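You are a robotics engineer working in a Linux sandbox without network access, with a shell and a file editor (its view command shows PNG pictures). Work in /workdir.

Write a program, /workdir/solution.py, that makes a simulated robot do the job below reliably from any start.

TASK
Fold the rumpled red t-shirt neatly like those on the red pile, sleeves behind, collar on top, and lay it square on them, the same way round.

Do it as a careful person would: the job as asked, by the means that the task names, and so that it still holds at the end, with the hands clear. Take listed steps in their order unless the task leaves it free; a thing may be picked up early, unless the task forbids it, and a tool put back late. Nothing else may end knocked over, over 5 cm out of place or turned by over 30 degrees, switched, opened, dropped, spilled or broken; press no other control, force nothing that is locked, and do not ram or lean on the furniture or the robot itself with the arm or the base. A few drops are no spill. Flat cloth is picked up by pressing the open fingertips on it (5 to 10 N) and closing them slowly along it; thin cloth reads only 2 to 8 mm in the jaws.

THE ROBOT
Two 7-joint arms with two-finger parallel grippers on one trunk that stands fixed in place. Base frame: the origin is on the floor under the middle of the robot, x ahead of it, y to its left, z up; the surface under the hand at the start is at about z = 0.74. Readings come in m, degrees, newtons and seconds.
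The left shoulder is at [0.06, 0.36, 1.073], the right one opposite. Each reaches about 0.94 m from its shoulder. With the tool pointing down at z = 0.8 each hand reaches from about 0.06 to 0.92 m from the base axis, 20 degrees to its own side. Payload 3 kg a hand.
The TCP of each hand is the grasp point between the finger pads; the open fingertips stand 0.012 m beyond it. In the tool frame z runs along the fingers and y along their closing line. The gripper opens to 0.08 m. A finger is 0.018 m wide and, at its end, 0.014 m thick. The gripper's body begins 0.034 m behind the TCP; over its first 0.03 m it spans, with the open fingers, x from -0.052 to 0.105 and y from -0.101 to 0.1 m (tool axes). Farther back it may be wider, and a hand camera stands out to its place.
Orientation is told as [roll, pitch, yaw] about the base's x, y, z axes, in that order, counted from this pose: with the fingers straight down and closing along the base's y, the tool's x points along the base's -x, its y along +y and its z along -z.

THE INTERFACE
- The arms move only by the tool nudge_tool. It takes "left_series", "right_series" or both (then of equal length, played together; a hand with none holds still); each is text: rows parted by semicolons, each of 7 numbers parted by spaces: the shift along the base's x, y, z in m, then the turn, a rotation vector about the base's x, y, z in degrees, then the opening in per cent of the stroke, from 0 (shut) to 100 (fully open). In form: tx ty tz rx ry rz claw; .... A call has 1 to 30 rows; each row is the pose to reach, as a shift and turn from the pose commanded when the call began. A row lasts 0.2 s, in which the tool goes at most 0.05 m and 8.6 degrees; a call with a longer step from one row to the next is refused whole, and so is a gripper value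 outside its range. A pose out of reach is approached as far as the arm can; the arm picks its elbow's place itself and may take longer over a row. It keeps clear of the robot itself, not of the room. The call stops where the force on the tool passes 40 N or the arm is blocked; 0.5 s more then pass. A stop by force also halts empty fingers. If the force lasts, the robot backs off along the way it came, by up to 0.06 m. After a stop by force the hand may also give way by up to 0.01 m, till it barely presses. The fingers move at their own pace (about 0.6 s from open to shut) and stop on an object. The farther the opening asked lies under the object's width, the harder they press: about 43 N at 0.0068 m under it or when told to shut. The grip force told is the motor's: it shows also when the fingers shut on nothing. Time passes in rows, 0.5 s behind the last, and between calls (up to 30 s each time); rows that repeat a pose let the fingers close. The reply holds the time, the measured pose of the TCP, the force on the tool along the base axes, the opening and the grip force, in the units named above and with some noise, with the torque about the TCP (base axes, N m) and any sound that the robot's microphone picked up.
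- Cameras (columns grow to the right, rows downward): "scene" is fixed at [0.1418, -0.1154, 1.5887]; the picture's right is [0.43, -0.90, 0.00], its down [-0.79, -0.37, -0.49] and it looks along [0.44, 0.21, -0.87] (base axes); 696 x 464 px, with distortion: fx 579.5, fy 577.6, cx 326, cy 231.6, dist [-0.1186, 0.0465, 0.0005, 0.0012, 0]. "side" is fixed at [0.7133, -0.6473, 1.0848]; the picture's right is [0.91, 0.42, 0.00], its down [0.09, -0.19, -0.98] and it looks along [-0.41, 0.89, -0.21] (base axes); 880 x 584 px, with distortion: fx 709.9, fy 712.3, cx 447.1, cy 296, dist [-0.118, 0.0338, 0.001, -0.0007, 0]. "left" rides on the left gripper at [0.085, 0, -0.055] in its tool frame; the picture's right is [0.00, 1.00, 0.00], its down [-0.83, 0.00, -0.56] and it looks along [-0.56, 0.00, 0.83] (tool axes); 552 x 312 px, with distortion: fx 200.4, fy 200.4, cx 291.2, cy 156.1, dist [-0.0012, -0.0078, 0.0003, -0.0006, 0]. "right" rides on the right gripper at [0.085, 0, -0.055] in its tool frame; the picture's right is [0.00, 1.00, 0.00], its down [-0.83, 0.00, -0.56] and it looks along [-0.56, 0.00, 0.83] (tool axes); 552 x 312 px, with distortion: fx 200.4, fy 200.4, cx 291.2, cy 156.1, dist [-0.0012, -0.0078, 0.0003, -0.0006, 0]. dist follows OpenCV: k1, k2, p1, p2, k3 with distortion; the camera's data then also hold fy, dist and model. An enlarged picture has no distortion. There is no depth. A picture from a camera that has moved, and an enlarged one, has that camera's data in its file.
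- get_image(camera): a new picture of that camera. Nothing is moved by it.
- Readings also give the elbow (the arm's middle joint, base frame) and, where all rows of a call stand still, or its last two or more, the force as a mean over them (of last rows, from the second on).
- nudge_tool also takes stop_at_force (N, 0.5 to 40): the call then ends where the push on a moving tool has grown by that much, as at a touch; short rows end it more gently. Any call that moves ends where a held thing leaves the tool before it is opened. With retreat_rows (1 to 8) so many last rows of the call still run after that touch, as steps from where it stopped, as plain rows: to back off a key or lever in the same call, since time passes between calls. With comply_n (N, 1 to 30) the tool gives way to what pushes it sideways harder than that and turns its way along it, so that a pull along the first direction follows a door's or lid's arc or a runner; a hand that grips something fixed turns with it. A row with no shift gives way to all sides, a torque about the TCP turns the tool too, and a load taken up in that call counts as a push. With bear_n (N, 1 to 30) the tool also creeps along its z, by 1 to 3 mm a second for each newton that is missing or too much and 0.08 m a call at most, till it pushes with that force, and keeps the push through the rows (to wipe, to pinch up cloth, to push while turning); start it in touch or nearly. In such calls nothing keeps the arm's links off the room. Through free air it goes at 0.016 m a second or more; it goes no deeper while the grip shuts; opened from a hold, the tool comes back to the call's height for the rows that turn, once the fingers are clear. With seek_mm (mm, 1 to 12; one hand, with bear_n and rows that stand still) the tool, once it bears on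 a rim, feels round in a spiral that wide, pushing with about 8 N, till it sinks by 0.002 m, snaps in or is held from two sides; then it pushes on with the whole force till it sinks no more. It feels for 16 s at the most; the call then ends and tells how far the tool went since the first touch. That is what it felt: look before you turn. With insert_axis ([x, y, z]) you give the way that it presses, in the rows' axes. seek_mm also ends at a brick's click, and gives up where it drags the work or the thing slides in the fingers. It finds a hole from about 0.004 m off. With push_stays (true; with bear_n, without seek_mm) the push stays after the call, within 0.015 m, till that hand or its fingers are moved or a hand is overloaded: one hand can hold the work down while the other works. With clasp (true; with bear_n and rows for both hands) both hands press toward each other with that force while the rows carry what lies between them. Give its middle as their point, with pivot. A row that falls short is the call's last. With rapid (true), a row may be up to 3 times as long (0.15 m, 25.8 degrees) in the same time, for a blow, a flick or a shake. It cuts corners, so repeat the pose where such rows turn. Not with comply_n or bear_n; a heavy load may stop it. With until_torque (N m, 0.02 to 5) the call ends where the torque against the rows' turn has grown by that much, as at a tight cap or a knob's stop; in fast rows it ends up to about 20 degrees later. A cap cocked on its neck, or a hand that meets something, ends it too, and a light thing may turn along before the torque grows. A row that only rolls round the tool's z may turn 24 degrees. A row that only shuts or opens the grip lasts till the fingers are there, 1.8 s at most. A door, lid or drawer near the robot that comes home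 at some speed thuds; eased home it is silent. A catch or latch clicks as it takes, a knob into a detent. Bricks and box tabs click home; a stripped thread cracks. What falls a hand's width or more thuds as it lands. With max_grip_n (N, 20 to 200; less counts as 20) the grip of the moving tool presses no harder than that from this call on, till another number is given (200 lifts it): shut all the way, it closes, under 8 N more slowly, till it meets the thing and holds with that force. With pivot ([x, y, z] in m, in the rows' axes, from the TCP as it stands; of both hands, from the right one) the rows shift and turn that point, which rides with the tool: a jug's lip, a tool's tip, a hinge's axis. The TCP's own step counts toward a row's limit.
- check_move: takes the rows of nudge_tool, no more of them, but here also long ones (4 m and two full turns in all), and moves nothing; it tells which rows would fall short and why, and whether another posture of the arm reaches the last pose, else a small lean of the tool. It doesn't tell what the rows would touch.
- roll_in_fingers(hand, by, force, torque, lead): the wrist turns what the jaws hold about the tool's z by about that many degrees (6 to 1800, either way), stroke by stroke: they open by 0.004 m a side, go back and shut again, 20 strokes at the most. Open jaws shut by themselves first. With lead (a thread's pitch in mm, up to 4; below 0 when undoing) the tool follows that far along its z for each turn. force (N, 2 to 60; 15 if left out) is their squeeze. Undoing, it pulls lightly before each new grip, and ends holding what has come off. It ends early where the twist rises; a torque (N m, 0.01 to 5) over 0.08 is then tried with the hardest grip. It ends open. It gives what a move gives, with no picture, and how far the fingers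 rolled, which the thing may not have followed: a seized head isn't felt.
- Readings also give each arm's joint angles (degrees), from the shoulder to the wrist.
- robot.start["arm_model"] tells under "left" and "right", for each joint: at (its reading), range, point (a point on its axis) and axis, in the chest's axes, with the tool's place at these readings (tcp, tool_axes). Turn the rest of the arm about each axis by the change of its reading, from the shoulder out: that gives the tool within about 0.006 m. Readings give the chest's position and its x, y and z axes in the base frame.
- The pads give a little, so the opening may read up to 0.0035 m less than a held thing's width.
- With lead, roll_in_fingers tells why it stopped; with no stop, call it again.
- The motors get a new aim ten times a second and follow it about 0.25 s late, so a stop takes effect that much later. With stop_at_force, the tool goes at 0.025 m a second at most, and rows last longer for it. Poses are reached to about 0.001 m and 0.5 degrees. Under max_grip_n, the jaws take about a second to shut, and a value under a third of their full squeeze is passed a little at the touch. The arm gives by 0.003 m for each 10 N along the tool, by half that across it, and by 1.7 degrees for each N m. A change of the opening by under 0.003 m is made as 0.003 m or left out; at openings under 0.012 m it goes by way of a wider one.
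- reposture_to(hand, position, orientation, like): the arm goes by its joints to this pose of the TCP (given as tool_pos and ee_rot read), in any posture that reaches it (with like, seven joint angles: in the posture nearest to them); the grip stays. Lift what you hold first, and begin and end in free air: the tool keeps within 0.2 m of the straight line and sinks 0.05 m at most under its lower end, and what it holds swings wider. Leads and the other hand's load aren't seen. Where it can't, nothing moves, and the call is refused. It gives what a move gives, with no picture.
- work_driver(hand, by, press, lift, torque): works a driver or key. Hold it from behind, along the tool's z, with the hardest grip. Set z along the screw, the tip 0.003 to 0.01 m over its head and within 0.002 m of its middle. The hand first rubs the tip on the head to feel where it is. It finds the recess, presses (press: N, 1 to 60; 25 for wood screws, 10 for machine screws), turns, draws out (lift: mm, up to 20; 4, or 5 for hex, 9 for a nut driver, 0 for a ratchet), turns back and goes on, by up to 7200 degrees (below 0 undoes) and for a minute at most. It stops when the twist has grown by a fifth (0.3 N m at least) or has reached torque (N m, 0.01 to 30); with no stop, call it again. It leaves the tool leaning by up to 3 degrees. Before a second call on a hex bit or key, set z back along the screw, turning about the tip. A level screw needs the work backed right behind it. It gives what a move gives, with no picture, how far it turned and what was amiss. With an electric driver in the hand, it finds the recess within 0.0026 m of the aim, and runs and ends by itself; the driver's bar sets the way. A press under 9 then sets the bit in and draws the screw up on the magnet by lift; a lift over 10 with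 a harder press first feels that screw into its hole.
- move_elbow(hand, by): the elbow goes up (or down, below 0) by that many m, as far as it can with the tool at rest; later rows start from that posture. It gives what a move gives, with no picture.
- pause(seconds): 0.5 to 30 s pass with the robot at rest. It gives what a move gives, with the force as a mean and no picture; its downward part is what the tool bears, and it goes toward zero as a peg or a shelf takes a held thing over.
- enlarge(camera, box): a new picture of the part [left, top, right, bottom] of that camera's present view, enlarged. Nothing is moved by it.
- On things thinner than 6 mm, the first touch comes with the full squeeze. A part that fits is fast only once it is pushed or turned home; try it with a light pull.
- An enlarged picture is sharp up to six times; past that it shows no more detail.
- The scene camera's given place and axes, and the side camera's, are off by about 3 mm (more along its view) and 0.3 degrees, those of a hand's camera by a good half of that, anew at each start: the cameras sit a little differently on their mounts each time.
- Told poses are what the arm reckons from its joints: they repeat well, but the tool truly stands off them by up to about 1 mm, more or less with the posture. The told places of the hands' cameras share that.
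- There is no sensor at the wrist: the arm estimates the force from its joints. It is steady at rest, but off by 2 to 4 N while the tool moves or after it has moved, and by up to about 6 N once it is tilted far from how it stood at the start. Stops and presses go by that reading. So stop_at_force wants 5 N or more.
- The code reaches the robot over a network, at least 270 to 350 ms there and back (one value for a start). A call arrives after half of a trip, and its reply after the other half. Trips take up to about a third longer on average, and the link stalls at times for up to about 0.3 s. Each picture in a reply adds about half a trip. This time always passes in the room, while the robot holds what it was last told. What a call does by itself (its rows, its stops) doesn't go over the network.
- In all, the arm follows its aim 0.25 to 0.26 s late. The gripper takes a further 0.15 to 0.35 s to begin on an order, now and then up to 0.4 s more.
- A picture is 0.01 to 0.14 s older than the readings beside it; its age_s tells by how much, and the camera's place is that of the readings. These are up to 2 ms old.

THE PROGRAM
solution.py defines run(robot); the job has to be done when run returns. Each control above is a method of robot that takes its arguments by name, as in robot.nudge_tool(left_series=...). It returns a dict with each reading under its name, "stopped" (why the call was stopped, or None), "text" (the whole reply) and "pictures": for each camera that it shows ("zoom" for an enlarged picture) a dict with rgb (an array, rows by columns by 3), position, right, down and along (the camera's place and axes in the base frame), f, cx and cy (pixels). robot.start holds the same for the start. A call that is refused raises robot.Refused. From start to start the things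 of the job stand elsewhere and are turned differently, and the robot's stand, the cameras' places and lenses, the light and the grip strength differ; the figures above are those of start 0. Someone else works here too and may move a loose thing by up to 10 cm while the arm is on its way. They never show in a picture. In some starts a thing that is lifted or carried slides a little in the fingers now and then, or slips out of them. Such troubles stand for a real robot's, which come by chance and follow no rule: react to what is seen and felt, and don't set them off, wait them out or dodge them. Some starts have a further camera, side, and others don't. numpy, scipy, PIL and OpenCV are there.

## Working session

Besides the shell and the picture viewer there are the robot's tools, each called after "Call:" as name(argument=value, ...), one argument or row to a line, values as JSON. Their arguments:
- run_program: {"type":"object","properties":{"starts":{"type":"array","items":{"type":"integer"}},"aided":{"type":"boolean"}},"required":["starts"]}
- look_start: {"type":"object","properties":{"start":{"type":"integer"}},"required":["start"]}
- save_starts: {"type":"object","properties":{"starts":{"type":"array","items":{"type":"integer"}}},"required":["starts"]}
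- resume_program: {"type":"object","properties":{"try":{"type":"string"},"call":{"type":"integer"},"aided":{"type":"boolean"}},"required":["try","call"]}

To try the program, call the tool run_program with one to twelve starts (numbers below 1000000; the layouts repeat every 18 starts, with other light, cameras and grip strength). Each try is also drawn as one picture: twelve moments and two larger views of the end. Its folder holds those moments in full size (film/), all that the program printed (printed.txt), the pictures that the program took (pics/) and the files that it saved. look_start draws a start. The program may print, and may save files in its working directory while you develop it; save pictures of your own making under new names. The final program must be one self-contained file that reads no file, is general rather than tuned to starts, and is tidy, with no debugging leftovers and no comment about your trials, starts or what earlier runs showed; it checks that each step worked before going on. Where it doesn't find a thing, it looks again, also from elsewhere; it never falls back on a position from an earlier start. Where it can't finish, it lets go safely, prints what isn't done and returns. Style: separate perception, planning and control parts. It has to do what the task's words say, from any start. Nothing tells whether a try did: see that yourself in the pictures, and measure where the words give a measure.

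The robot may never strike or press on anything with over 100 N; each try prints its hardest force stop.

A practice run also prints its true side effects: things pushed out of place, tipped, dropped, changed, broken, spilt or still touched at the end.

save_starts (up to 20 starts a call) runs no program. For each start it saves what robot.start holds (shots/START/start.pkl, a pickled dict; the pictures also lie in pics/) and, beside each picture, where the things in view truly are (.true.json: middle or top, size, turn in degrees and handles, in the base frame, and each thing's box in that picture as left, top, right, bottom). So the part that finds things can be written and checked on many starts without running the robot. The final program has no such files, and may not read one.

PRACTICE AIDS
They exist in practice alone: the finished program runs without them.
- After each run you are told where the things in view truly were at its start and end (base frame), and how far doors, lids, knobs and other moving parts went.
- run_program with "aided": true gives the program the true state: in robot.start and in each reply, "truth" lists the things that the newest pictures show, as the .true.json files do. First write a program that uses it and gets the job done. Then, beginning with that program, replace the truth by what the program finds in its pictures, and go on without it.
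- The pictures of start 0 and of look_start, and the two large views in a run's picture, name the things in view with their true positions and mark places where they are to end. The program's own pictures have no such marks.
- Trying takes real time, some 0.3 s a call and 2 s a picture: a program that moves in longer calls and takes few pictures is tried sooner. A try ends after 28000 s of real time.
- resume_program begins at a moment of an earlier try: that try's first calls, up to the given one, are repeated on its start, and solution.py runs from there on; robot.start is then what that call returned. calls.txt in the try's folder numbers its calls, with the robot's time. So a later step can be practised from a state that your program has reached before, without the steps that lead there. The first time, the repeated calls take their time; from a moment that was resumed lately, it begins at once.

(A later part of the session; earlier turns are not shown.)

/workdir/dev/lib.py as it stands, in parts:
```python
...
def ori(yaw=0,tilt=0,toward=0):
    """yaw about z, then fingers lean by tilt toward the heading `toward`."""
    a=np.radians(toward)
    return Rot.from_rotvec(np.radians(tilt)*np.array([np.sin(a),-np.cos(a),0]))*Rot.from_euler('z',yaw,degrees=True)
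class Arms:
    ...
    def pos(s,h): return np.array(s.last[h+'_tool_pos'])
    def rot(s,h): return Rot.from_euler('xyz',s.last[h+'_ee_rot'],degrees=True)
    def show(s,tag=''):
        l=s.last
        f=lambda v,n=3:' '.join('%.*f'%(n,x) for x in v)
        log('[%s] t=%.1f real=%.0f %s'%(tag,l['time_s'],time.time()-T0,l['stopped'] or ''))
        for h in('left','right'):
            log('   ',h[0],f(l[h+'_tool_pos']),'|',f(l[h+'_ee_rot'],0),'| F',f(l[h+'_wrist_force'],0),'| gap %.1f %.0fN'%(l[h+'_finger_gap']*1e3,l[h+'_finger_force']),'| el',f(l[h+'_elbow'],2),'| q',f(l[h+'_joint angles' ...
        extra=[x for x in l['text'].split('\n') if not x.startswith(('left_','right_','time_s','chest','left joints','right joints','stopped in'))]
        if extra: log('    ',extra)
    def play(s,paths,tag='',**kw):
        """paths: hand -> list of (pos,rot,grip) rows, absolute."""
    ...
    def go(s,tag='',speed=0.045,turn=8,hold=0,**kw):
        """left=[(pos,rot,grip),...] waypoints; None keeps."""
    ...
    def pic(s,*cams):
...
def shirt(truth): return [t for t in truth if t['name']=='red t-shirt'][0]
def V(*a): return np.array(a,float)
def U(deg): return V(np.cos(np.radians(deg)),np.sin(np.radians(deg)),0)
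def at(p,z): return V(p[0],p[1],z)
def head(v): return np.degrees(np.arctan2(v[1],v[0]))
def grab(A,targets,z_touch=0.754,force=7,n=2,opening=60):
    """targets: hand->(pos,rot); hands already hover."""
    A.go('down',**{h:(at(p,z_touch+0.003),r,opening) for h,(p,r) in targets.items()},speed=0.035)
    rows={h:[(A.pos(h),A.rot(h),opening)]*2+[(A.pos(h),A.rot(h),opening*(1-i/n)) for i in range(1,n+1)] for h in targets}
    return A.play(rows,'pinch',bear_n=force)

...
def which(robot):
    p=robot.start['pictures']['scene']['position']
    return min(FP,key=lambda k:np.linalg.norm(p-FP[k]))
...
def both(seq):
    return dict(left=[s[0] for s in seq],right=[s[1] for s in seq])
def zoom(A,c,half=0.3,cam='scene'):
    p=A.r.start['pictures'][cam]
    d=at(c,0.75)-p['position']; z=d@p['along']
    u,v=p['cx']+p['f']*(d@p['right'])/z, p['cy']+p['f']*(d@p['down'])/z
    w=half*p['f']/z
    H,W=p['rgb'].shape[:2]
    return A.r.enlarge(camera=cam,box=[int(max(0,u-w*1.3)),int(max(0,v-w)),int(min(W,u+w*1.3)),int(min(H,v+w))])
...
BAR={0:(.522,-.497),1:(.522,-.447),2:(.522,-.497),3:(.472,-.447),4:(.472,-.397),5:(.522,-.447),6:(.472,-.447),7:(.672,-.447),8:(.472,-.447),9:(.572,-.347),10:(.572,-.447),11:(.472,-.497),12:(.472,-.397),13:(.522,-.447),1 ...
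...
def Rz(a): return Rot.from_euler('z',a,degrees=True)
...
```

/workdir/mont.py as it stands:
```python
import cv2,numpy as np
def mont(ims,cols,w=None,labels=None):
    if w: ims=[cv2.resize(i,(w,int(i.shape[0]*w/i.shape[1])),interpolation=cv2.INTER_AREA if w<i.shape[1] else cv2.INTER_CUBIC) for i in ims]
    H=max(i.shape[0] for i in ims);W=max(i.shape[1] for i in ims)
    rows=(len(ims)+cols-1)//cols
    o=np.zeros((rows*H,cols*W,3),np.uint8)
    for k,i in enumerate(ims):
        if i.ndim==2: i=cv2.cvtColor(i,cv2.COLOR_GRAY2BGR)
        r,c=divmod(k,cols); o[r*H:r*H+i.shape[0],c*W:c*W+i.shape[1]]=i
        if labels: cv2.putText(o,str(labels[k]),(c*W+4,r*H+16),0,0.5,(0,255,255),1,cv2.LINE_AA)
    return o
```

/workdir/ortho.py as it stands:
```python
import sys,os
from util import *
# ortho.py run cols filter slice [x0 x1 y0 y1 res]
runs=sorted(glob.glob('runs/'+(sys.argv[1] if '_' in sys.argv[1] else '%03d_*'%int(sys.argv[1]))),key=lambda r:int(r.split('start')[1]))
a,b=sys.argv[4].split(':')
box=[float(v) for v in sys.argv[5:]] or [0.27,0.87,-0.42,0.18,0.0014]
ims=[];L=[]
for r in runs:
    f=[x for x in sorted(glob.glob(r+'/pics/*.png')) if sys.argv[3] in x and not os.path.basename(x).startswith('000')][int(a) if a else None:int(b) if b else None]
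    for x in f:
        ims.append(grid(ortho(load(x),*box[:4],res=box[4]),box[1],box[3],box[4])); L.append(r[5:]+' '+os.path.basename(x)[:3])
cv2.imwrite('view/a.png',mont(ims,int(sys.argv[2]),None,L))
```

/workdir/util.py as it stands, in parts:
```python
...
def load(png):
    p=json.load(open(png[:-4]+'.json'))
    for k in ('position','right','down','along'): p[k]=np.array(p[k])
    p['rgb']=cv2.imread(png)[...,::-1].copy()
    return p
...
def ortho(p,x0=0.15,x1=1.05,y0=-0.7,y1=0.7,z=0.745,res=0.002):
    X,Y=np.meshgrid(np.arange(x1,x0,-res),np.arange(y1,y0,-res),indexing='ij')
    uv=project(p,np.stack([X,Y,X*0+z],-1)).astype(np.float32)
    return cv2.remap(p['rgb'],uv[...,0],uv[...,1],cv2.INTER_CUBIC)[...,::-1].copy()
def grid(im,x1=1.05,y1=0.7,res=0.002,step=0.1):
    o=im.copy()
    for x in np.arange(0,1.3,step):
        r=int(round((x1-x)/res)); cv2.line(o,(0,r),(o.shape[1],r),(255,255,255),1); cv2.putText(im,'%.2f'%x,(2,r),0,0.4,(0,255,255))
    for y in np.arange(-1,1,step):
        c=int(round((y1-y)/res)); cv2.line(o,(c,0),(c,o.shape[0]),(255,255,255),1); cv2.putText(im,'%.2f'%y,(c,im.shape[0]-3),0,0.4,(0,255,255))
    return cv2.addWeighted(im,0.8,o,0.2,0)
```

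View /workdir/runs/011_start5/film.png

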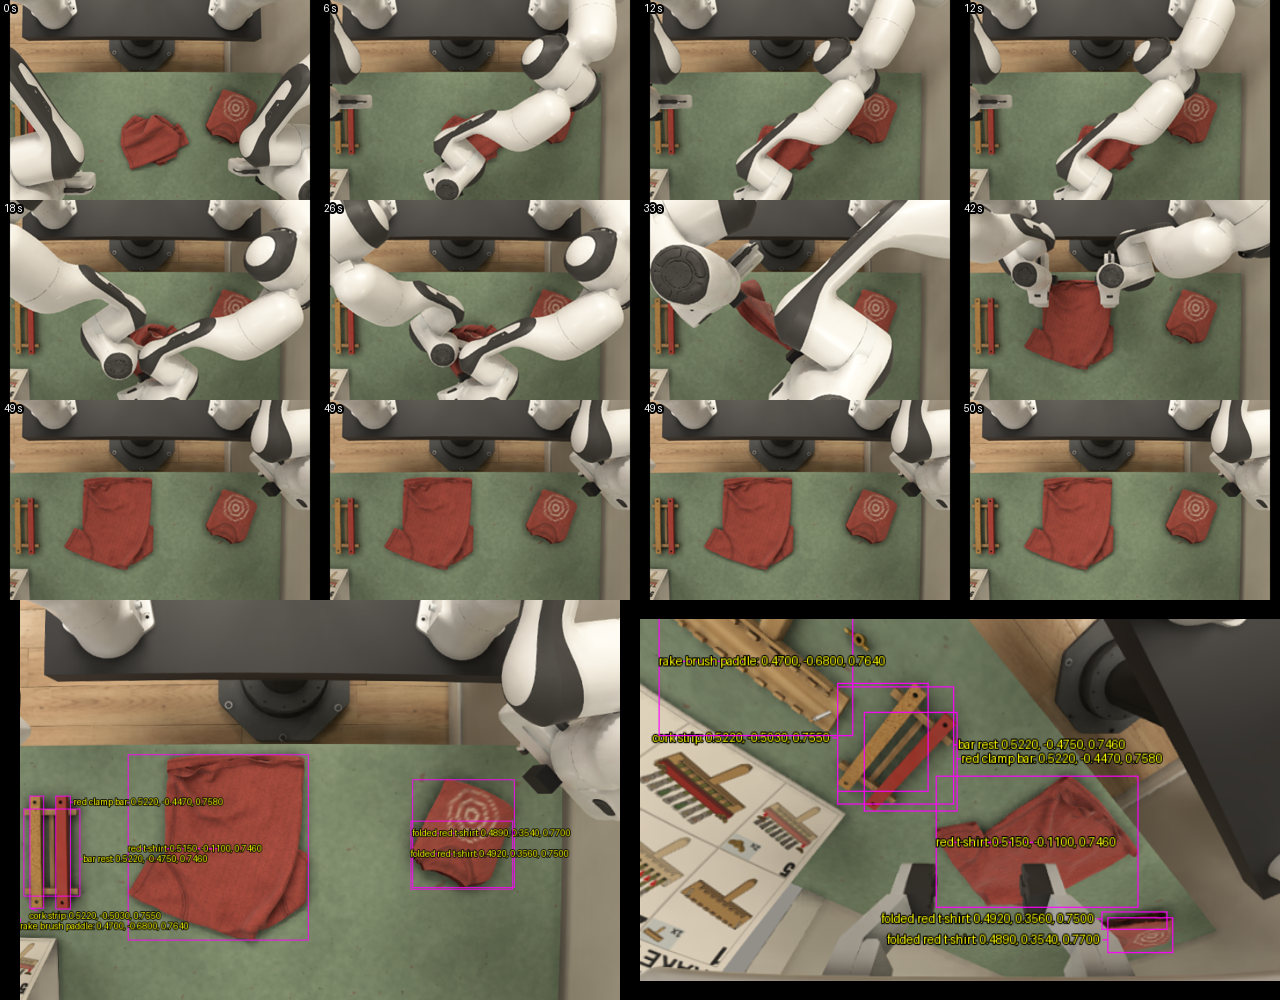

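```bash
cd /workdir; ls runs/011_start5/pics; python3 - <<'EOF'
from util import *
import glob
F=sorted(glob.glob('runs/011_start5/pics/*.png'))
sc=[f for f in F if 'scene' in f][-1]
o=grid(ortho(load(sc),0.28,0.78,-0.38,0.12,res=0.0008),0.78,0.12,0.0008,0.05)
S=[cv2.imread(f) for f in F if 'side' in f]
cv2.imwrite('view/a.png',mont([o]+[s[:,130:755] for s in S],2))
EOF
```

```text
022_side.json
022_side.png
025_side.json
025_side.png
030_scene.json
030_scene.png
031_side.json
031_side.png
```

View /workdir/view/a.png

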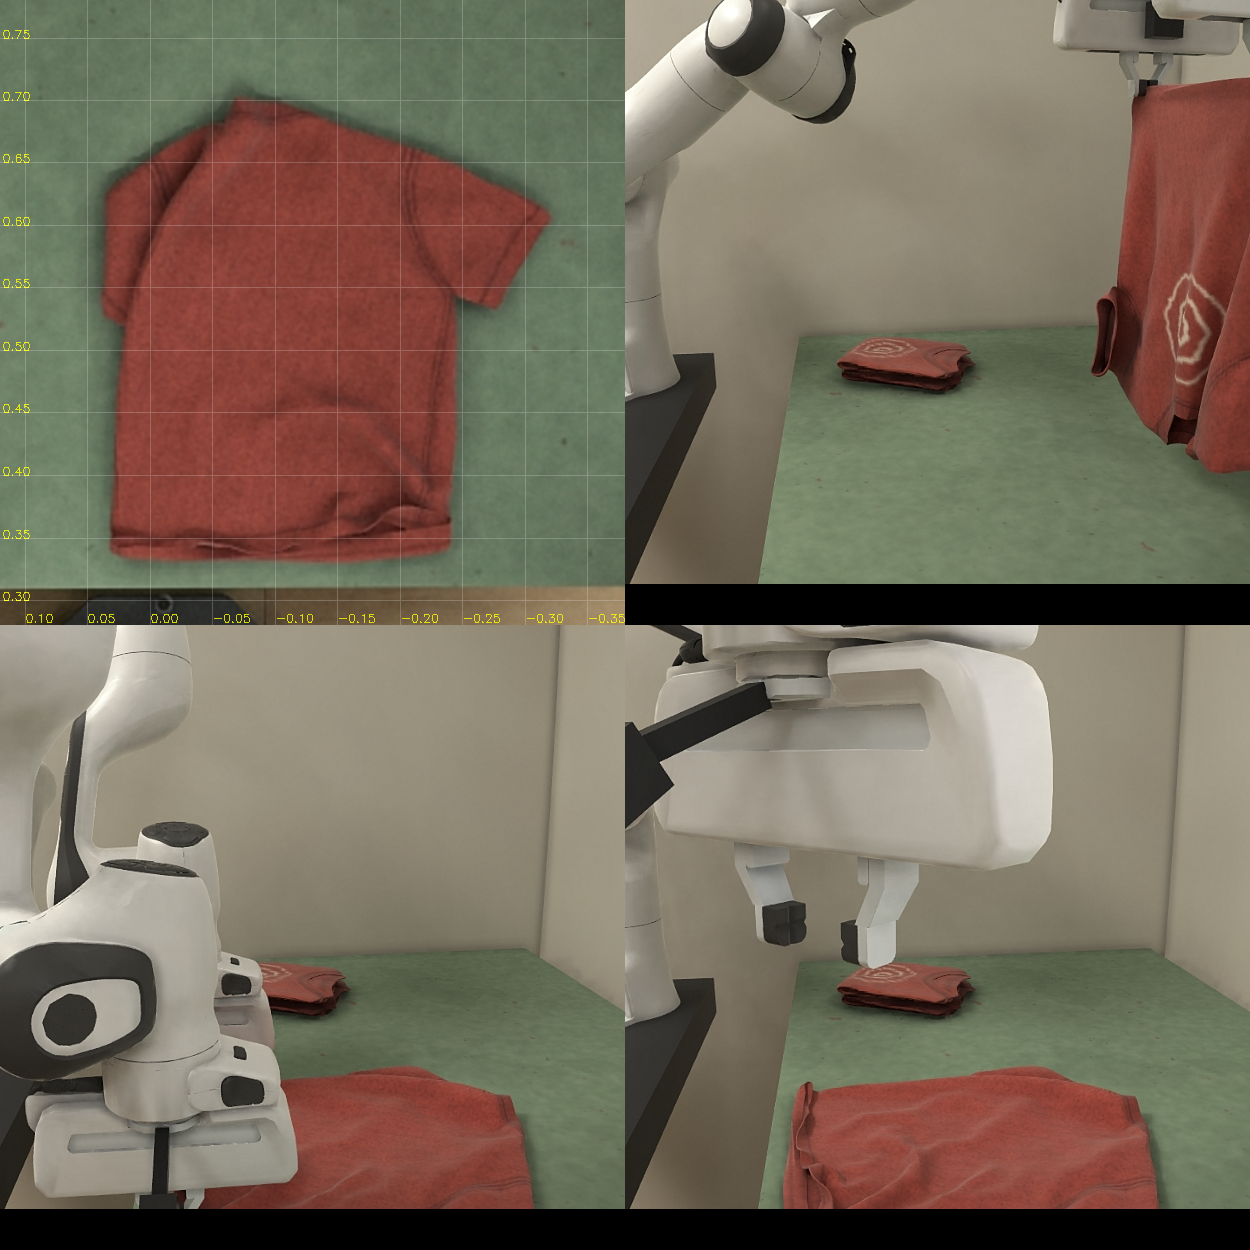

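```bash
cd /workdir; cut -c1-110 runs/011_start5/calls.txt | tail -4
cat >> dev/lib.py <<'EOF'
def snap(A,c=(0.53,-0.1),half=0.26):
    if not hasattr(A,'cam'):
        A.cam=A.r.start.get('pictures',{}).get('scene') or A.r.get_image(camera='scene')['pictures']['scene']
    p=A.cam
    d=at(c,0.75)-p['position']; z=d@p['along']
    u,v=p['cx']+p['f']*(d@p['right'])/z, p['cy']+p['f']*(d@p['down'])/z
    w=half*p['f']/z
    H,W=p['rgb'].shape[:2]
    return A.r.enlarge(camera='scene',box=[int(max(0,u-w*1.15)),int(max(0,v-w)),int(min(W,u+w*1.15)),int(min(H,v+w))])
def yawfor(h,heading):
    """yaw whose closing line lies along heading"""
    mid={'left':-50,'right':50}[h]
    y=heading-90
    return (y-mid+90)%180-90+mid
def take(A,T,opening=40,zt=0.754,plough=0.0,force=7):
    """T: hand->(edge point, outward heading, inset)"""
    P={h:(at(p,0)-U(d)*ins,ori(yawfor(h,d)),d) for h,(p,d,ins) in T.items()}
    A.go('over',**{h:[(at(p,0.82),r,opening),(at(p,zt+0.004),r,opening)] for h,(p,r,d) in P.items()})
    n=3 if plough else 1
    rows={h:[(A.pos(h),A.rot(h),opening)]*2+[(A.pos(h)-U(P[h][2])*plough*opening*0.0004*i/n,A.rot(h),opening*(1-i/n)) for i in range(1,n+1)] for h in P}
    return A.play(rows,'pinch',bear_n=force)
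def arc(A,Q,height,zend=0.762,n=8,brush=0.03,gap=15):
    W={}
    for h,q in Q.items():
        p=A.pos(h); q=at(q,zend)
        W[h]=[(p+(q-p)*(1-np.cos(np.pi*i/n))/2+V(0,0,height*np.sin(np.pi*i/n)),) for i in range(1,n+1)]
    D={h:U(head(at(q,0)-A.pos(h))) for h,q in Q.items()}
    A.go('arc',**W,speed=0.03)
    A.go('release',**{h:[(None,None,gap),(A.pos(h)+D[h]*brush,),(A.pos(h)+D[h]*brush+V(0,0,0.07),)] for h in Q},speed=0.02)
def aside(A,*hs):
    A.go('aside',**{h:((0.38,0.36 if h=='left' else -0.44,1.0),ori(-30 if h=='left' else 30)) for h in hs},speed=0.049)
EOF
cat > dev/e9.py <<'EOF'
def run(robot):
    A=Arms(robot); A.show('start')
    take(A,{'left':(V(0.585,0.036,0),90,0.006)})
    arc(A,{'left':V(0.60,0.10,0)},0.03,brush=0.02)
    aside(A,'left'); snap(A)
    take(A,{'right':(V(0.57,-0.298,0),-120,0.006)})
    arc(A,{'right':V(0.57,-0.085,0)},0.085)
    aside(A,'right'); snap(A)
    take(A,{'right':(V(0.36,-0.24,0),-90,0.006)})
    arc(A,{'right':V(0.36,-0.14,0)},0.04)
    aside(A,'right'); snap(A)
EOF
cat dev/lib.py dev/e9.py > solution.py
```

```text
20 46.2 s nudge_tool
21 48.7 s nudge_tool
22 49.0 s get_image
23 49.5 s get_image
```

Call:
resume_program(
  try="011_start5",
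  call=21,
  aided=true,
)

```text
start 5: the program ran to its end; ended at 92 s after 19 calls; force stops 0; side effects: none; picture: runs/012_start5/film.png
truly, at the start (base frame, m): red t-shirt middle [0.579, 0.05, 0.756], its own corners (two of the hem, then the upper outer ends) [[0.513, -0.01, 0.742], [0.697, -0.051, 0.752], [0.663, 0.048, 0.749], [0.585, 0.162, 0.741]], the middle of its top edge [0.669, 0.019, 0.747], 36% lying open; folded red t-shirt middle [0.489, 0.354, 0.77], turned -112.0 degrees; folded red t-shirt middle [0.492, 0.356, 0.75], turned -115.0 degrees; red clamp bar middle [0.522, -0.447, 0.758], turned 0.0 degrees; bar rest middle [0.522, -0.475, 0.746], turned -90.0 degrees; cork strip middle [0.522, -0.503, 0.755], turned 0.0 degrees
truly, at the end (base frame, m): red t-shirt middle [0.54, -0.037, 0.746], its own corners (two of the hem, then the upper outer ends) [[0.408, -0.157, 0.754], [0.352, 0.08, 0.756], [0.602, 0.091, 0.741], [0.64, -0.235, 0.752]], the middle of its top edge [0.712, -0.008, 0.749], 84% lying open; folded red t-shirt middle [0.489, 0.354, 0.77], turned -112.0 degrees; folded red t-shirt middle [0.492, 0.356, 0.75], turned -115.0 degrees; red clamp bar middle [0.522, -0.447, 0.758], turned 0.0 degrees; cork strip middle [0.522, -0.503, 0.755], turned 0.0 degrees; bar rest middle [0.522, -0.475, 0.746], turned -90.0 degrees; rake brush paddle middle [0.47, -0.68, 0.764], turned -90.0 degrees
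```

```bash
cd /workdir; grep -A2 -E '^\[pinch' runs/012_start5/log.txt | cut -c1-80; tail -1 runs/012_start5/calls.txt; grep -E '^\[' runs/012_start5/log.txt | tail -1; python3 ortho.py 12 3 zoom : 0.28 0.76 -0.36 0.16 0.0009
```

```text
[pinch] t=54.7 real=175 
    l 0.585 0.029 0.758 | -0 -0 0 | F -2 0 7 | gap 3.0 25N | el 0.33 0.29 1.24 |
    r 0.380 -0.420 1.050 | 0 0 45 | F -2 0 0 | gap 39.6 0N | el -0.08 -0.34 1.37
--
[pinch] t=69.6 real=222 
    l 0.380 0.360 1.000 | -0 0 -30 | F -2 1 -1 | gap 12.0 0N | el -0.06 0.28 1.3
    r 0.572 -0.294 0.754 | -0 -0 -30 | F -1 -0 2 | gap 0.0 20N | el 0.29 -0.35 1
--
[pinch] t=84.0 real=250 
    l 0.380 0.360 1.000 | -0 0 -30 | F -1 2 0 | gap 12.0 0N | el -0.06 0.28 1.37
    r 0.360 -0.235 0.756 | -0 0 0 | F -1 2 1 | gap 0.0 20N | el 0.23 -0.31 1.35 
40 91.8 s enlarge
[aside] t=91.5 real=269 
```

View /workdir/view/a.png

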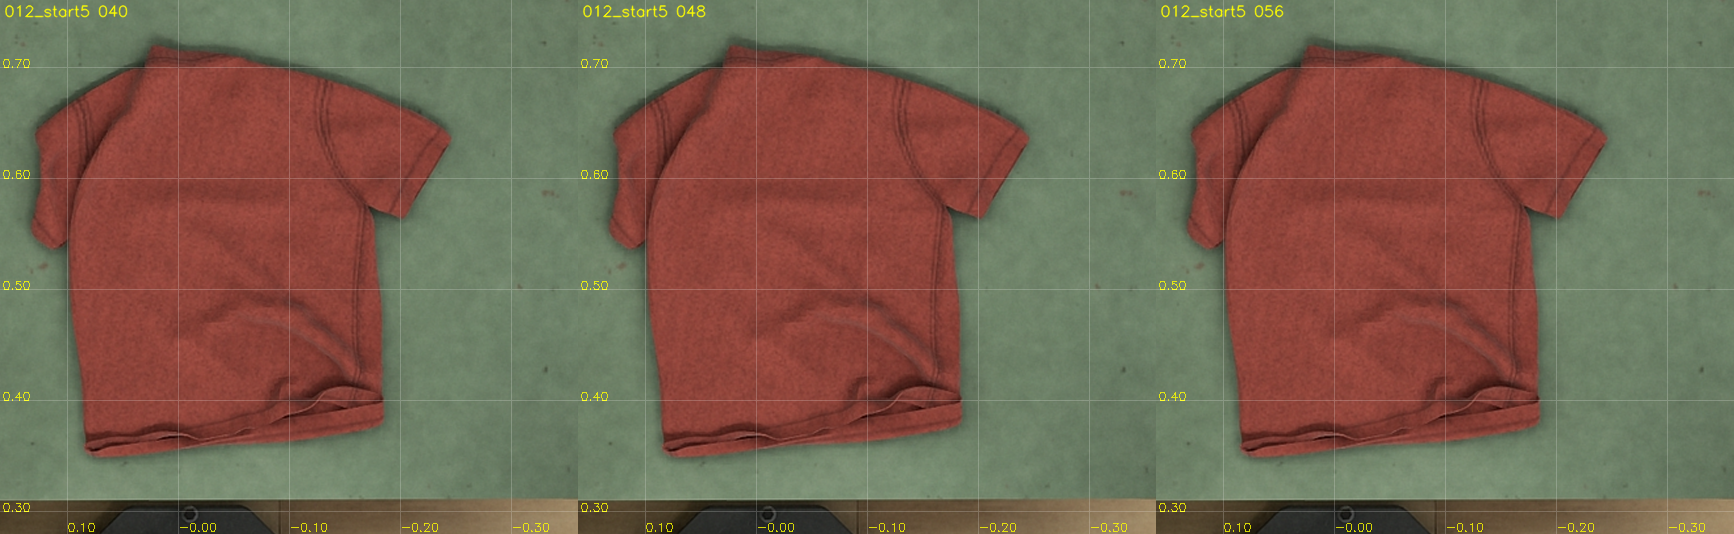

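```bash
cd /workdir; ls runs/002_start5/pics runs/003_start5/pics runs/008_start9/pics | grep png | tr '\n' ' '; python3 - <<'EOF'
from util import *
import glob
ims=[]
for k in (5,):
    for c in ('scene',):
        p=load(f'shots/{k}/pics/000_{c}.png')
        ims.append(grid(ortho(p,0.45,0.77,-0.12,0.23,z=0.75,res=0.0005),0.77,0.23,0.0005,0.05))
for f in sorted(glob.glob('runs/002_start5/pics/*zoom.png'))[:3]: ims.append(cv2.imread(f))
cv2.imwrite('view/a.png',mont(ims,2,800))
EOF
```

```text
000_left.png 000_right.png 000_scene.png 000_side.png 001_zoom.png 002_zoom.png 003_zoom.png 004_zoom.png 005_left.png 000_left.png 000_right.png 000_scene.png 000_side.png 002_left.png 004_scene.png 007_left.png 008_side.png 011_left.png 012_side.png 014_left.png 015_side.png 016_scene.png 000_left.png 000_right.png 000_scene.png 000_side.png 
```

View /workdir/view/a.png

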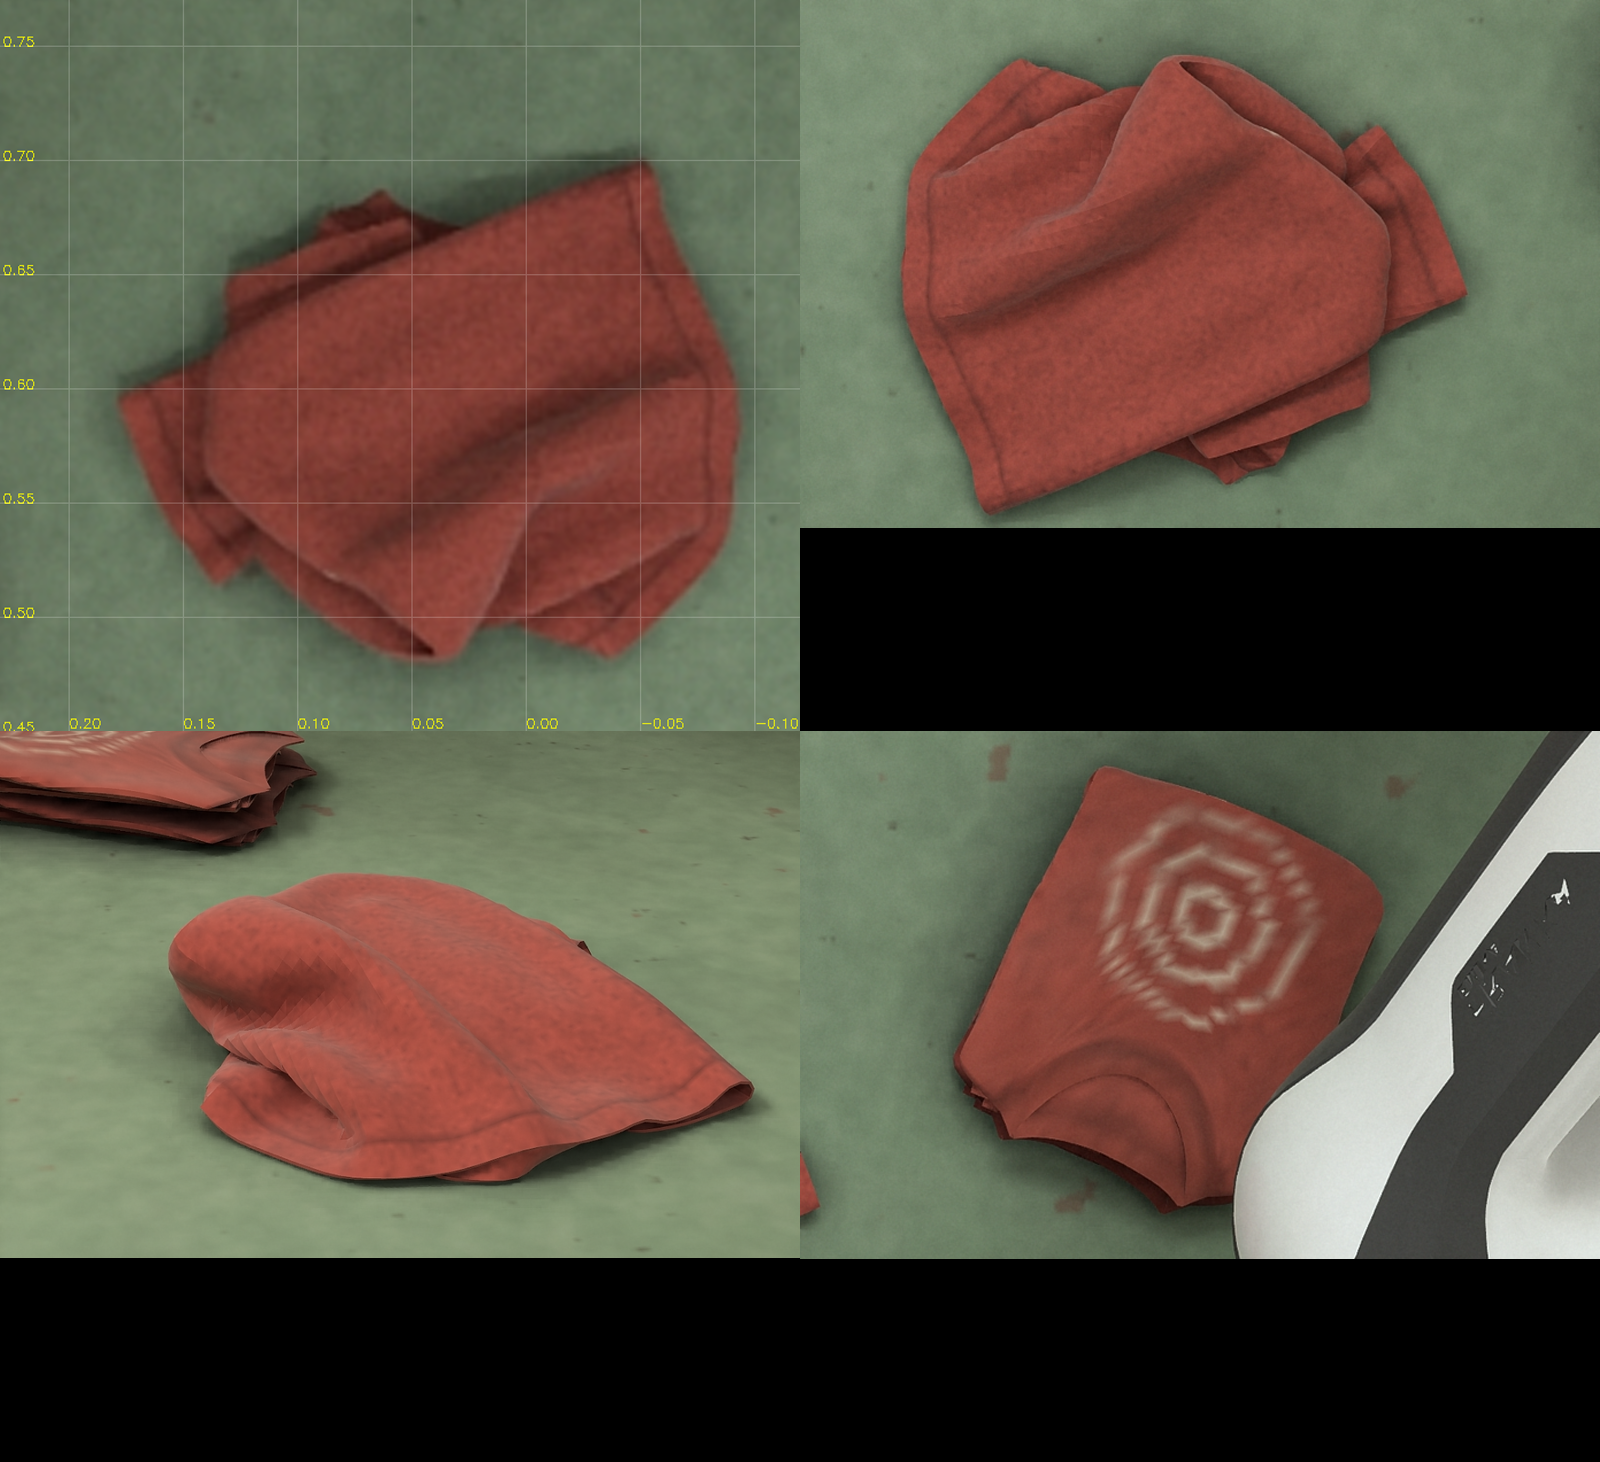

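```bash
cd /workdir; cat > dev/e10.py <<'EOF'
def run(robot):
    A=Arms(robot); k=which(robot)
    t=shirt(robot.start['truth'])
    a,b,_,c=np.array(t['own_corners'])
    rot=head(b-a)+12.6; R=Rz(rot)
    x0=BAR[k][0]-0.217; yc=BAR[k][1]+0.32
    pa=a+R.apply([-0.030,-0.027,0])+0.008*U(-45+rot)+0.009*U(45+rot); ra=ori(45+rot)
    ps=c+R.apply([0.010,0.015,0])+0.006*U(-65+rot)+0.011*U(208+rot); rs=ori(-155+rot)
    A.go('overA',right=[(at(pa,0.86),ra,45)],left=[((0.42,0.33,1.0),ori(-90),45)])
    A.pic('right')
    grab(A,{'right':(pa,ra)},n=1,opening=45)
    A.go('overS',left=[(at(ps,0.86),rs,40)])
    A.pic('left')
    grab(A,{'left':(ps,rs)},n=1,opening=40)
    away = k in (0,1,2,3,4,6)
    s=1 if away else -1
    X=x0+0.05 if away else x0+0.49
    def P(d,z,w=0.285,dz=0.05):
        return (V(X+s*d,yc+w/2-0.04,z),ori(-90)),(V(X+s*max(d-0.09*d/0.44,0),yc-w/2-0.04,z-dz),ori(90))
    m=A.pos('left'),A.pos('right')
    A.go('lift',**both([((m[0]+V(0,0.02,0.12),),(m[1]+V(0,-0.01,0.08),)),P(0,1.27,0.25)]))
    A.go('stretch',**both([P(0,1.27,0.30)]),stop_at_force=6)
    w=A.pos('left')[1]-A.pos('right')[1]-0.012
    A.pic('side','scene')
    A.go('lay',**both([P(0,1.18,w),P(0.03,1.12,w),P(0.36,0.80,w,0.02),P(0.43,0.762,w,0)]),speed=0.03)
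    A.go('release',**{h:[(None,None,20),(A.pos(h)+V(s*0.03,0,0),),(A.pos(h)+V(s*0.02,0,0.07),)] for h in('left','right')},speed=0.02)
    aside(A,'left','right')
    snap(A,(x0+0.27,yc),0.3)
    A.pic('scene')
EOF
cat dev/lib.py dev/e10.py > solution.py
```

```text
(no output)
```

Call:
run_program(
  starts=[0,1,2,3,4,6,5,13,14,11],
  aided=true,
)

```text
start 0: the program ran to its end; ended at 42 s after 17 calls; force stops 0; side effects: none; picture: runs/013_start0/film.png
truly, at the start (base frame, m): red t-shirt middle [0.508, -0.002, 0.756], its own corners (two of the hem, then the upper outer ends) [[0.432, -0.047, 0.742], [0.603, -0.126, 0.752], [0.59, -0.022, 0.749], [0.538, 0.106, 0.741]], the middle of its top edge [0.59, -0.051, 0.747], 36% lying open; folded red t-shirt middle [0.606, 0.269, 0.77], turned -88.0 degrees; folded red t-shirt middle [0.612, 0.274, 0.75], turned -90.0 degrees; red clamp bar middle [0.522, -0.497, 0.758], turned 0.0 degrees; bar rest middle [0.522, -0.525, 0.746], turned -90.0 degrees
truly, at the end (base frame, m): red t-shirt middle [0.565, -0.186, 0.748], its own corners (two of the hem, then the upper outer ends) [[0.649, -0.346, 0.745], [0.47, -0.339, 0.761], [0.392, -0.175, 0.741], [0.746, -0.084, 0.744]], the middle of its top edge [0.526, -0.028, 0.745], 81% lying open; red clamp bar middle [0.522, -0.497, 0.758], turned 0.0 degrees; bar rest middle [0.522, -0.525, 0.746], turned -90.0 degrees; cork strip middle [0.522, -0.553, 0.755], turned 0.0 degrees; folded red t-shirt middle [0.606, 0.269, 0.77], turned -88.0 degrees; folded red t-shirt middle [0.612, 0.274, 0.75], turned -90.0 degrees; rake brush paddle middle [0.47, -0.73, 0.764], turned -90.0 degrees

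start 1: the program ran to its end; ended at 41 s after 17 calls; force stops 0; side effects: none; picture: runs/013_start1/film.png
truly, at the start (base frame, m): red t-shirt middle [0.604, 0.049, 0.756], its own corners (two of the hem, then the upper outer ends) [[0.549, -0.022, 0.742], [0.738, -0.031, 0.752], [0.688, 0.061, 0.749], [0.591, 0.16, 0.741]], the middle of its top edge [0.698, 0.033, 0.747], 36% lying open; folded red t-shirt middle [0.585, 0.383, 0.77], turned -72.0 degrees; red clamp bar middle [0.522, -0.447, 0.758], turned 0.0 degrees; folded red t-shirt middle [0.588, 0.394, 0.75], turned -74.0 degrees; bar rest middle [0.522, -0.475, 0.746], turned -90.0 degrees; cork strip middle [0.522, -0.503, 0.755], turned 0.0 degrees
truly, at the end (base frame, m): red t-shirt middle [0.587, -0.135, 0.748], its own corners (two of the hem, then the upper outer ends) [[0.683, -0.289, 0.743], [0.487, -0.289, 0.759], [0.396, -0.125, 0.741], [0.753, -0.02, 0.76]], the middle of its top edge [0.555, 0.024, 0.743], 83% lying open; red clamp bar middle [0.522, -0.447, 0.758], turned 0.0 degrees; cork strip middle [0.522, -0.503, 0.755], turned 0.0 degrees; bar rest middle [0.522, -0.475, 0.746], turned -90.0 degrees; folded red t-shirt middle [0.585, 0.383, 0.77], turned -72.0 degrees; folded red t-shirt middle [0.588, 0.394, 0.75], turned -74.0 degrees; rake brush paddle middle [0.47, -0.68, 0.764], turned -90.0 degrees

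start 2: the program ran to its end; ended at 35 s after 17 calls; force stops 0; side effects: none; picture: runs/013_start2/film.png
truly, at the start (base frame, m): red t-shirt middle [0.566, -0.026, 0.756], its own corners (two of the hem, then the upper outer ends) [[0.521, -0.103, 0.742], [0.709, -0.089, 0.752], [0.648, -0.004, 0.749], [0.54, 0.083, 0.741]], the middle of its top edge [0.662, -0.03, 0.747], 36% lying open; folded red t-shirt middle [0.608, 0.283, 0.77], turned -114.0 degrees; folded red t-shirt middle [0.611, 0.285, 0.75], turned -116.0 degrees; red clamp bar middle [0.522, -0.497, 0.758], turned 0.0 degrees; bar rest middle [0.522, -0.525, 0.746], turned -90.0 degrees; cork strip middle [0.522, -0.553, 0.755], turned 0.0 degrees
truly, at the end (base frame, m): red t-shirt middle [0.562, -0.187, 0.748], its own corners (two of the hem, then the upper outer ends) [[0.664, -0.335, 0.743], [0.469, -0.351, 0.761], [0.392, -0.176, 0.741], [0.737, -0.071, 0.761]], the middle of its top edge [0.527, -0.032, 0.742], 80% lying open; red clamp bar middle [0.522, -0.497, 0.758], turned 0.0 degrees; bar rest middle [0.522, -0.525, 0.746], turned -90.0 degrees; cork strip middle [0.522, -0.553, 0.755], turned 0.0 degrees; folded red t-shirt middle [0.608, 0.283, 0.77], turned -114.0 degrees; folded red t-shirt middle [0.611, 0.285, 0.75], turned -116.0 degrees; rake brush paddle middle [0.47, -0.73, 0.764], turned -90.0 degrees

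start 3: the program ran to its end; ended at 39 s after 17 calls; force stops 0; side effects: none; picture: runs/013_start3/film.png
truly, at the start (base frame, m): red t-shirt middle [0.498, -0.024, 0.756], its own corners (two of the hem, then the upper outer ends) [[0.416, -0.06, 0.742], [0.577, -0.159, 0.752], [0.577, -0.053, 0.749], [0.54, 0.08, 0.741]], the middle of its top edge [0.573, -0.083, 0.747], 36% lying open; folded red t-shirt middle [0.416, 0.387, 0.77], turned -91.0 degrees; folded red t-shirt middle [0.422, 0.392, 0.75], turned -93.0 degrees; red clamp bar middle [0.472, -0.447, 0.758], turned 0.0 degrees; bar rest middle [0.472, -0.475, 0.746], turned -90.0 degrees; cork strip middle [0.472, -0.503, 0.755], turned 0.0 degrees
truly, at the end (base frame, m): red t-shirt middle [0.552, -0.13, 0.748], its own corners (two of the hem, then the upper outer ends) [[0.638, -0.29, 0.743], [0.451, -0.284, 0.761], [0.355, -0.121, 0.741], [0.734, -0.022, 0.748]], the middle of its top edge [0.522, 0.025, 0.742], 80% lying open; folded red t-shirt middle [0.416, 0.387, 0.77], turned -91.0 degrees; folded red t-shirt middle [0.422, 0.392, 0.75], turned -93.0 degrees; red clamp bar middle [0.472, -0.447, 0.758], turned 0.0 degrees; cork strip middle [0.472, -0.503, 0.755], turned 0.0 degrees; bar rest middle [0.472, -0.475, 0.746], turned -90.0 degrees; rake brush paddle middle [0.42, -0.68, 0.764], turned -90.0 degrees

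start 4: the program ran to its end; ended at 35 s after 17 calls; force stops 0; side effects: none; picture: runs/013_start4/film.png
truly, at the start (base frame, m): red t-shirt middle [0.504, 0.09, 0.756], its own corners (two of the hem, then the upper outer ends) [[0.42, 0.062, 0.742], [0.571, -0.052, 0.752], [0.581, 0.053, 0.749], [0.556, 0.189, 0.741]], the middle of its top edge [0.574, 0.025, 0.747], 36% lying open; folded red t-shirt middle [0.507, 0.34, 0.77], turned -127.0 degrees; folded red t-shirt middle [0.507, 0.344, 0.75], turned -130.0 degrees; red clamp bar middle [0.472, -0.397, 0.758], turned 0.0 degrees; bar rest middle [0.472, -0.425, 0.746], turned -90.0 degrees; cork strip middle [0.472, -0.453, 0.755], turned 0.0 degrees
truly, at the end (base frame, m): red t-shirt middle [0.55, -0.08, 0.748], its own corners (two of the hem, then the upper outer ends) [[0.636, -0.237, 0.743], [0.447, -0.239, 0.749], [0.357, -0.073, 0.741], [0.733, 0.031, 0.746]], the middle of its top edge [0.518, 0.074, 0.742], 81% lying open; cork strip middle [0.472, -0.453, 0.755], turned 0.0 degrees; red clamp bar middle [0.472, -0.397, 0.758], turned 0.0 degrees; folded red t-shirt middle [0.507, 0.34, 0.77], turned -127.0 degrees; bar rest middle [0.472, -0.425, 0.746], turned -90.0 degrees; folded red t-shirt middle [0.507, 0.344, 0.75], turned -130.0 degrees; rake brush paddle middle [0.42, -0.63, 0.764], turned -90.0 degrees; rake brush leaflet middle [0.746, -0.63, 0.873], turned -90.0 degrees

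start 6: the program ran to its end; ended at 36 s after 17 calls; force stops 0; side effects: none; picture: runs/013_start6/film.png
truly, at the start (base frame, m): red t-shirt middle [0.509, -0.001, 0.756], its own corners (two of the hem, then the upper outer ends) [[0.451, -0.068, 0.742], [0.639, -0.089, 0.752], [0.593, 0.006, 0.749], [0.503, 0.111, 0.741]], the middle of its top edge [0.602, -0.022, 0.747], 37% lying open; folded red t-shirt middle [0.554, 0.352, 0.77], turned -59.0 degrees; folded red t-shirt middle [0.554, 0.358, 0.75], turned -61.0 degrees; red clamp bar middle [0.472, -0.447, 0.758], turned 0.0 degrees; bar rest middle [0.472, -0.475, 0.746], turned -90.0 degrees; cork strip middle [0.472, -0.503, 0.755], turned 0.0 degrees
truly, at the end (base frame, m): red t-shirt middle [0.547, -0.133, 0.747], its own corners (two of the hem, then the upper outer ends) [[0.627, -0.29, 0.744], [0.442, -0.29, 0.766], [0.348, -0.122, 0.741], [0.74, -0.026, 0.757]], the middle of its top edge [0.519, 0.025, 0.742], 84% lying open; red clamp bar middle [0.472, -0.447, 0.758], turned 0.0 degrees; cork strip middle [0.472, -0.503, 0.755], turned 0.0 degrees; bar rest middle [0.472, -0.475, 0.746], turned -90.0 degrees; folded red t-shirt middle [0.554, 0.352, 0.77], turned -59.0 degrees; folded red t-shirt middle [0.554, 0.358, 0.75], turned -61.0 degrees; rake brush paddle middle [0.42, -0.68, 0.764], turned -90.0 degrees

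start 5: the program ran to its end; ended at 31 s after 17 calls; force stops 0; side effects: none; picture: runs/013_start5/film.png
truly, at the start (base frame, m): red t-shirt middle [0.579, 0.05, 0.756], its own corners (two of the hem, then the upper outer ends) [[0.513, -0.01, 0.742], [0.697, -0.051, 0.752], [0.663, 0.048, 0.749], [0.585, 0.162, 0.741]], the middle of its top edge [0.669, 0.019, 0.747], 36% lying open; folded red t-shirt middle [0.489, 0.354, 0.77], turned -112.0 degrees; folded red t-shirt middle [0.492, 0.356, 0.75], turned -115.0 degrees; red clamp bar middle [0.522, -0.447, 0.758], turned 0.0 degrees; bar rest middle [0.522, -0.475, 0.746], turned -90.0 degrees; cork strip middle [0.522, -0.503, 0.755], turned 0.0 degrees
truly, at the end (base frame, m): red t-shirt middle [0.748, -0.153, 0.761], its own corners (two of the hem, then the upper outer ends) [[0.731, -0.288, 0.759], [0.735, -0.323, 0.745], [0.793, -0.135, 0.741], [0.81, -0.06, 0.755]], the middle of its top edge [0.704, 0.002, 0.743], 29% lying open; folded red t-shirt middle [0.489, 0.354, 0.77], turned -112.0 degrees; folded red t-shirt middle [0.492, 0.356, 0.75], turned -115.0 degrees; red clamp bar middle [0.522, -0.447, 0.758], turned 0.0 degrees; cork strip middle [0.522, -0.503, 0.755], turned 0.0 degrees; bar rest middle [0.522, -0.475, 0.746], turned -90.0 degrees; rake brush paddle middle [0.47, -0.68, 0.764], turned -90.0 degrees

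start 13: the program ran to its end; ended at 32 s after 17 calls; force stops 0; side effects: none; picture: runs/013_start13/film.png
truly, at the start (base frame, m): red t-shirt middle [0.604, -0.023, 0.756], its own corners (two of the hem, then the upper outer ends) [[0.527, -0.066, 0.742], [0.696, -0.149, 0.752], [0.686, -0.045, 0.749], [0.636, 0.084, 0.741]], the middle of its top edge [0.685, -0.074, 0.747], 36% lying open; folded red t-shirt middle [0.567, 0.385, 0.77], turned -63.0 degrees; folded red t-shirt middle [0.569, 0.393, 0.75], turned -65.0 degrees; red clamp bar middle [0.522, -0.447, 0.758], turned 0.0 degrees; bar rest middle [0.522, -0.475, 0.746], turned -90.0 degrees; cork strip middle [0.522, -0.503, 0.755], turned 0.0 degrees
truly, at the end (base frame, m): red t-shirt middle [0.733, -0.161, 0.759], its own corners (two of the hem, then the upper outer ends) [[0.693, -0.283, 0.758], [0.73, -0.324, 0.747], [0.773, -0.114, 0.741], [0.774, -0.008, 0.75]], the middle of its top edge [0.708, -0.019, 0.742], 28% lying open; red clamp bar middle [0.522, -0.447, 0.758], turned 0.0 degrees; cork strip middle [0.522, -0.503, 0.755], turned 0.0 degrees; bar rest middle [0.522, -0.475, 0.746], turned -90.0 degrees; folded red t-shirt middle [0.567, 0.385, 0.77], turned -63.0 degrees; folded red t-shirt middle [0.569, 0.393, 0.75], turned -65.0 degrees; rake brush paddle middle [0.47, -0.68, 0.764], turned -90.0 degrees

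start 14: the program ran to its end; ended at 31 s after 17 calls; force stops 0; side effects: none; picture: runs/013_start14/film.png
truly, at the start (base frame, m): red t-shirt middle [0.569, 0.0, 0.756], its own corners (two of the hem, then the upper outer ends) [[0.498, -0.053, 0.742], [0.678, -0.112, 0.752], [0.653, -0.01, 0.749], [0.586, 0.111, 0.741]], the middle of its top edge [0.656, -0.039, 0.747], 36% lying open; red clamp bar middle [0.522, -0.497, 0.758], turned 0.0 degrees; bar rest middle [0.522, -0.525, 0.746], turned -90.0 degrees; cork strip middle [0.522, -0.553, 0.755], turned 0.0 degrees; folded red t-shirt middle [0.458, 0.338, 0.77], turned -83.0 degrees; folded red t-shirt middle [0.463, 0.347, 0.75], turned -85.0 degrees
truly, at the end (base frame, m): red t-shirt middle [0.733, -0.204, 0.764], its own corners (two of the hem, then the upper outer ends) [[0.689, -0.34, 0.748], [0.744, -0.368, 0.744], [0.764, -0.177, 0.743], [0.752, -0.054, 0.768]], the middle of its top edge [0.706, -0.061, 0.748], 25% lying open; folded red t-shirt middle [0.458, 0.338, 0.77], turned -83.0 degrees; folded red t-shirt middle [0.463, 0.347, 0.75], turned -85.0 degrees; red clamp bar middle [0.522, -0.497, 0.758], turned 0.0 degrees; bar rest middle [0.522, -0.525, 0.746], turned -90.0 degrees; cork strip middle [0.522, -0.553, 0.755], turned 0.0 degrees; rake brush paddle middle [0.47, -0.73, 0.764], turned -90.0 degrees

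start 11: the program ran to its end; ended at 31 s after 17 calls; force stops 0; side effects: none; picture: runs/013_start11/film.png
truly, at the start (base frame, m): red t-shirt middle [0.505, 0.039, 0.756], its own corners (two of the hem, then the upper outer ends) [[0.441, -0.023, 0.742], [0.626, -0.06, 0.752], [0.589, 0.039, 0.749], [0.508, 0.151, 0.741]], the middle of its top edge [0.596, 0.01, 0.747], 37% lying open; red clamp bar middle [0.472, -0.497, 0.758], turned 0.0 degrees; folded red t-shirt middle [0.489, 0.362, 0.77], turned -101.0 degrees; bar rest middle [0.472, -0.525, 0.746], turned -90.0 degrees; folded red t-shirt middle [0.493, 0.365, 0.75], turned -103.0 degrees; cork strip middle [0.472, -0.553, 0.755], turned 0.0 degrees
truly, at the end (base frame, m): red t-shirt middle [0.707, -0.144, 0.762], its own corners (two of the hem, then the upper outer ends) [[0.672, -0.266, 0.745], [0.662, -0.299, 0.749], [0.721, -0.146, 0.741], [0.793, -0.036, 0.741]], the middle of its top edge [0.694, -0.018, 0.742], 32% lying open; folded red t-shirt middle [0.489, 0.362, 0.77], turned -101.0 degrees; red clamp bar middle [0.472, -0.497, 0.758], turned 0.0 degrees; folded red t-shirt middle [0.493, 0.365, 0.75], turned -103.0 degrees; bar rest middle [0.472, -0.525, 0.746], turned -90.0 degrees; cork strip middle [0.472, -0.553, 0.755], turned 0.0 degrees; rake brush paddle middle [0.42, -0.73, 0.764], turned -90.0 degrees
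```

```bash
cd /workdir; python3 ortho.py 13 5 zoom -1: 0.23 0.85 -0.45 0.17 0.0017
```

```text
(no output)
```

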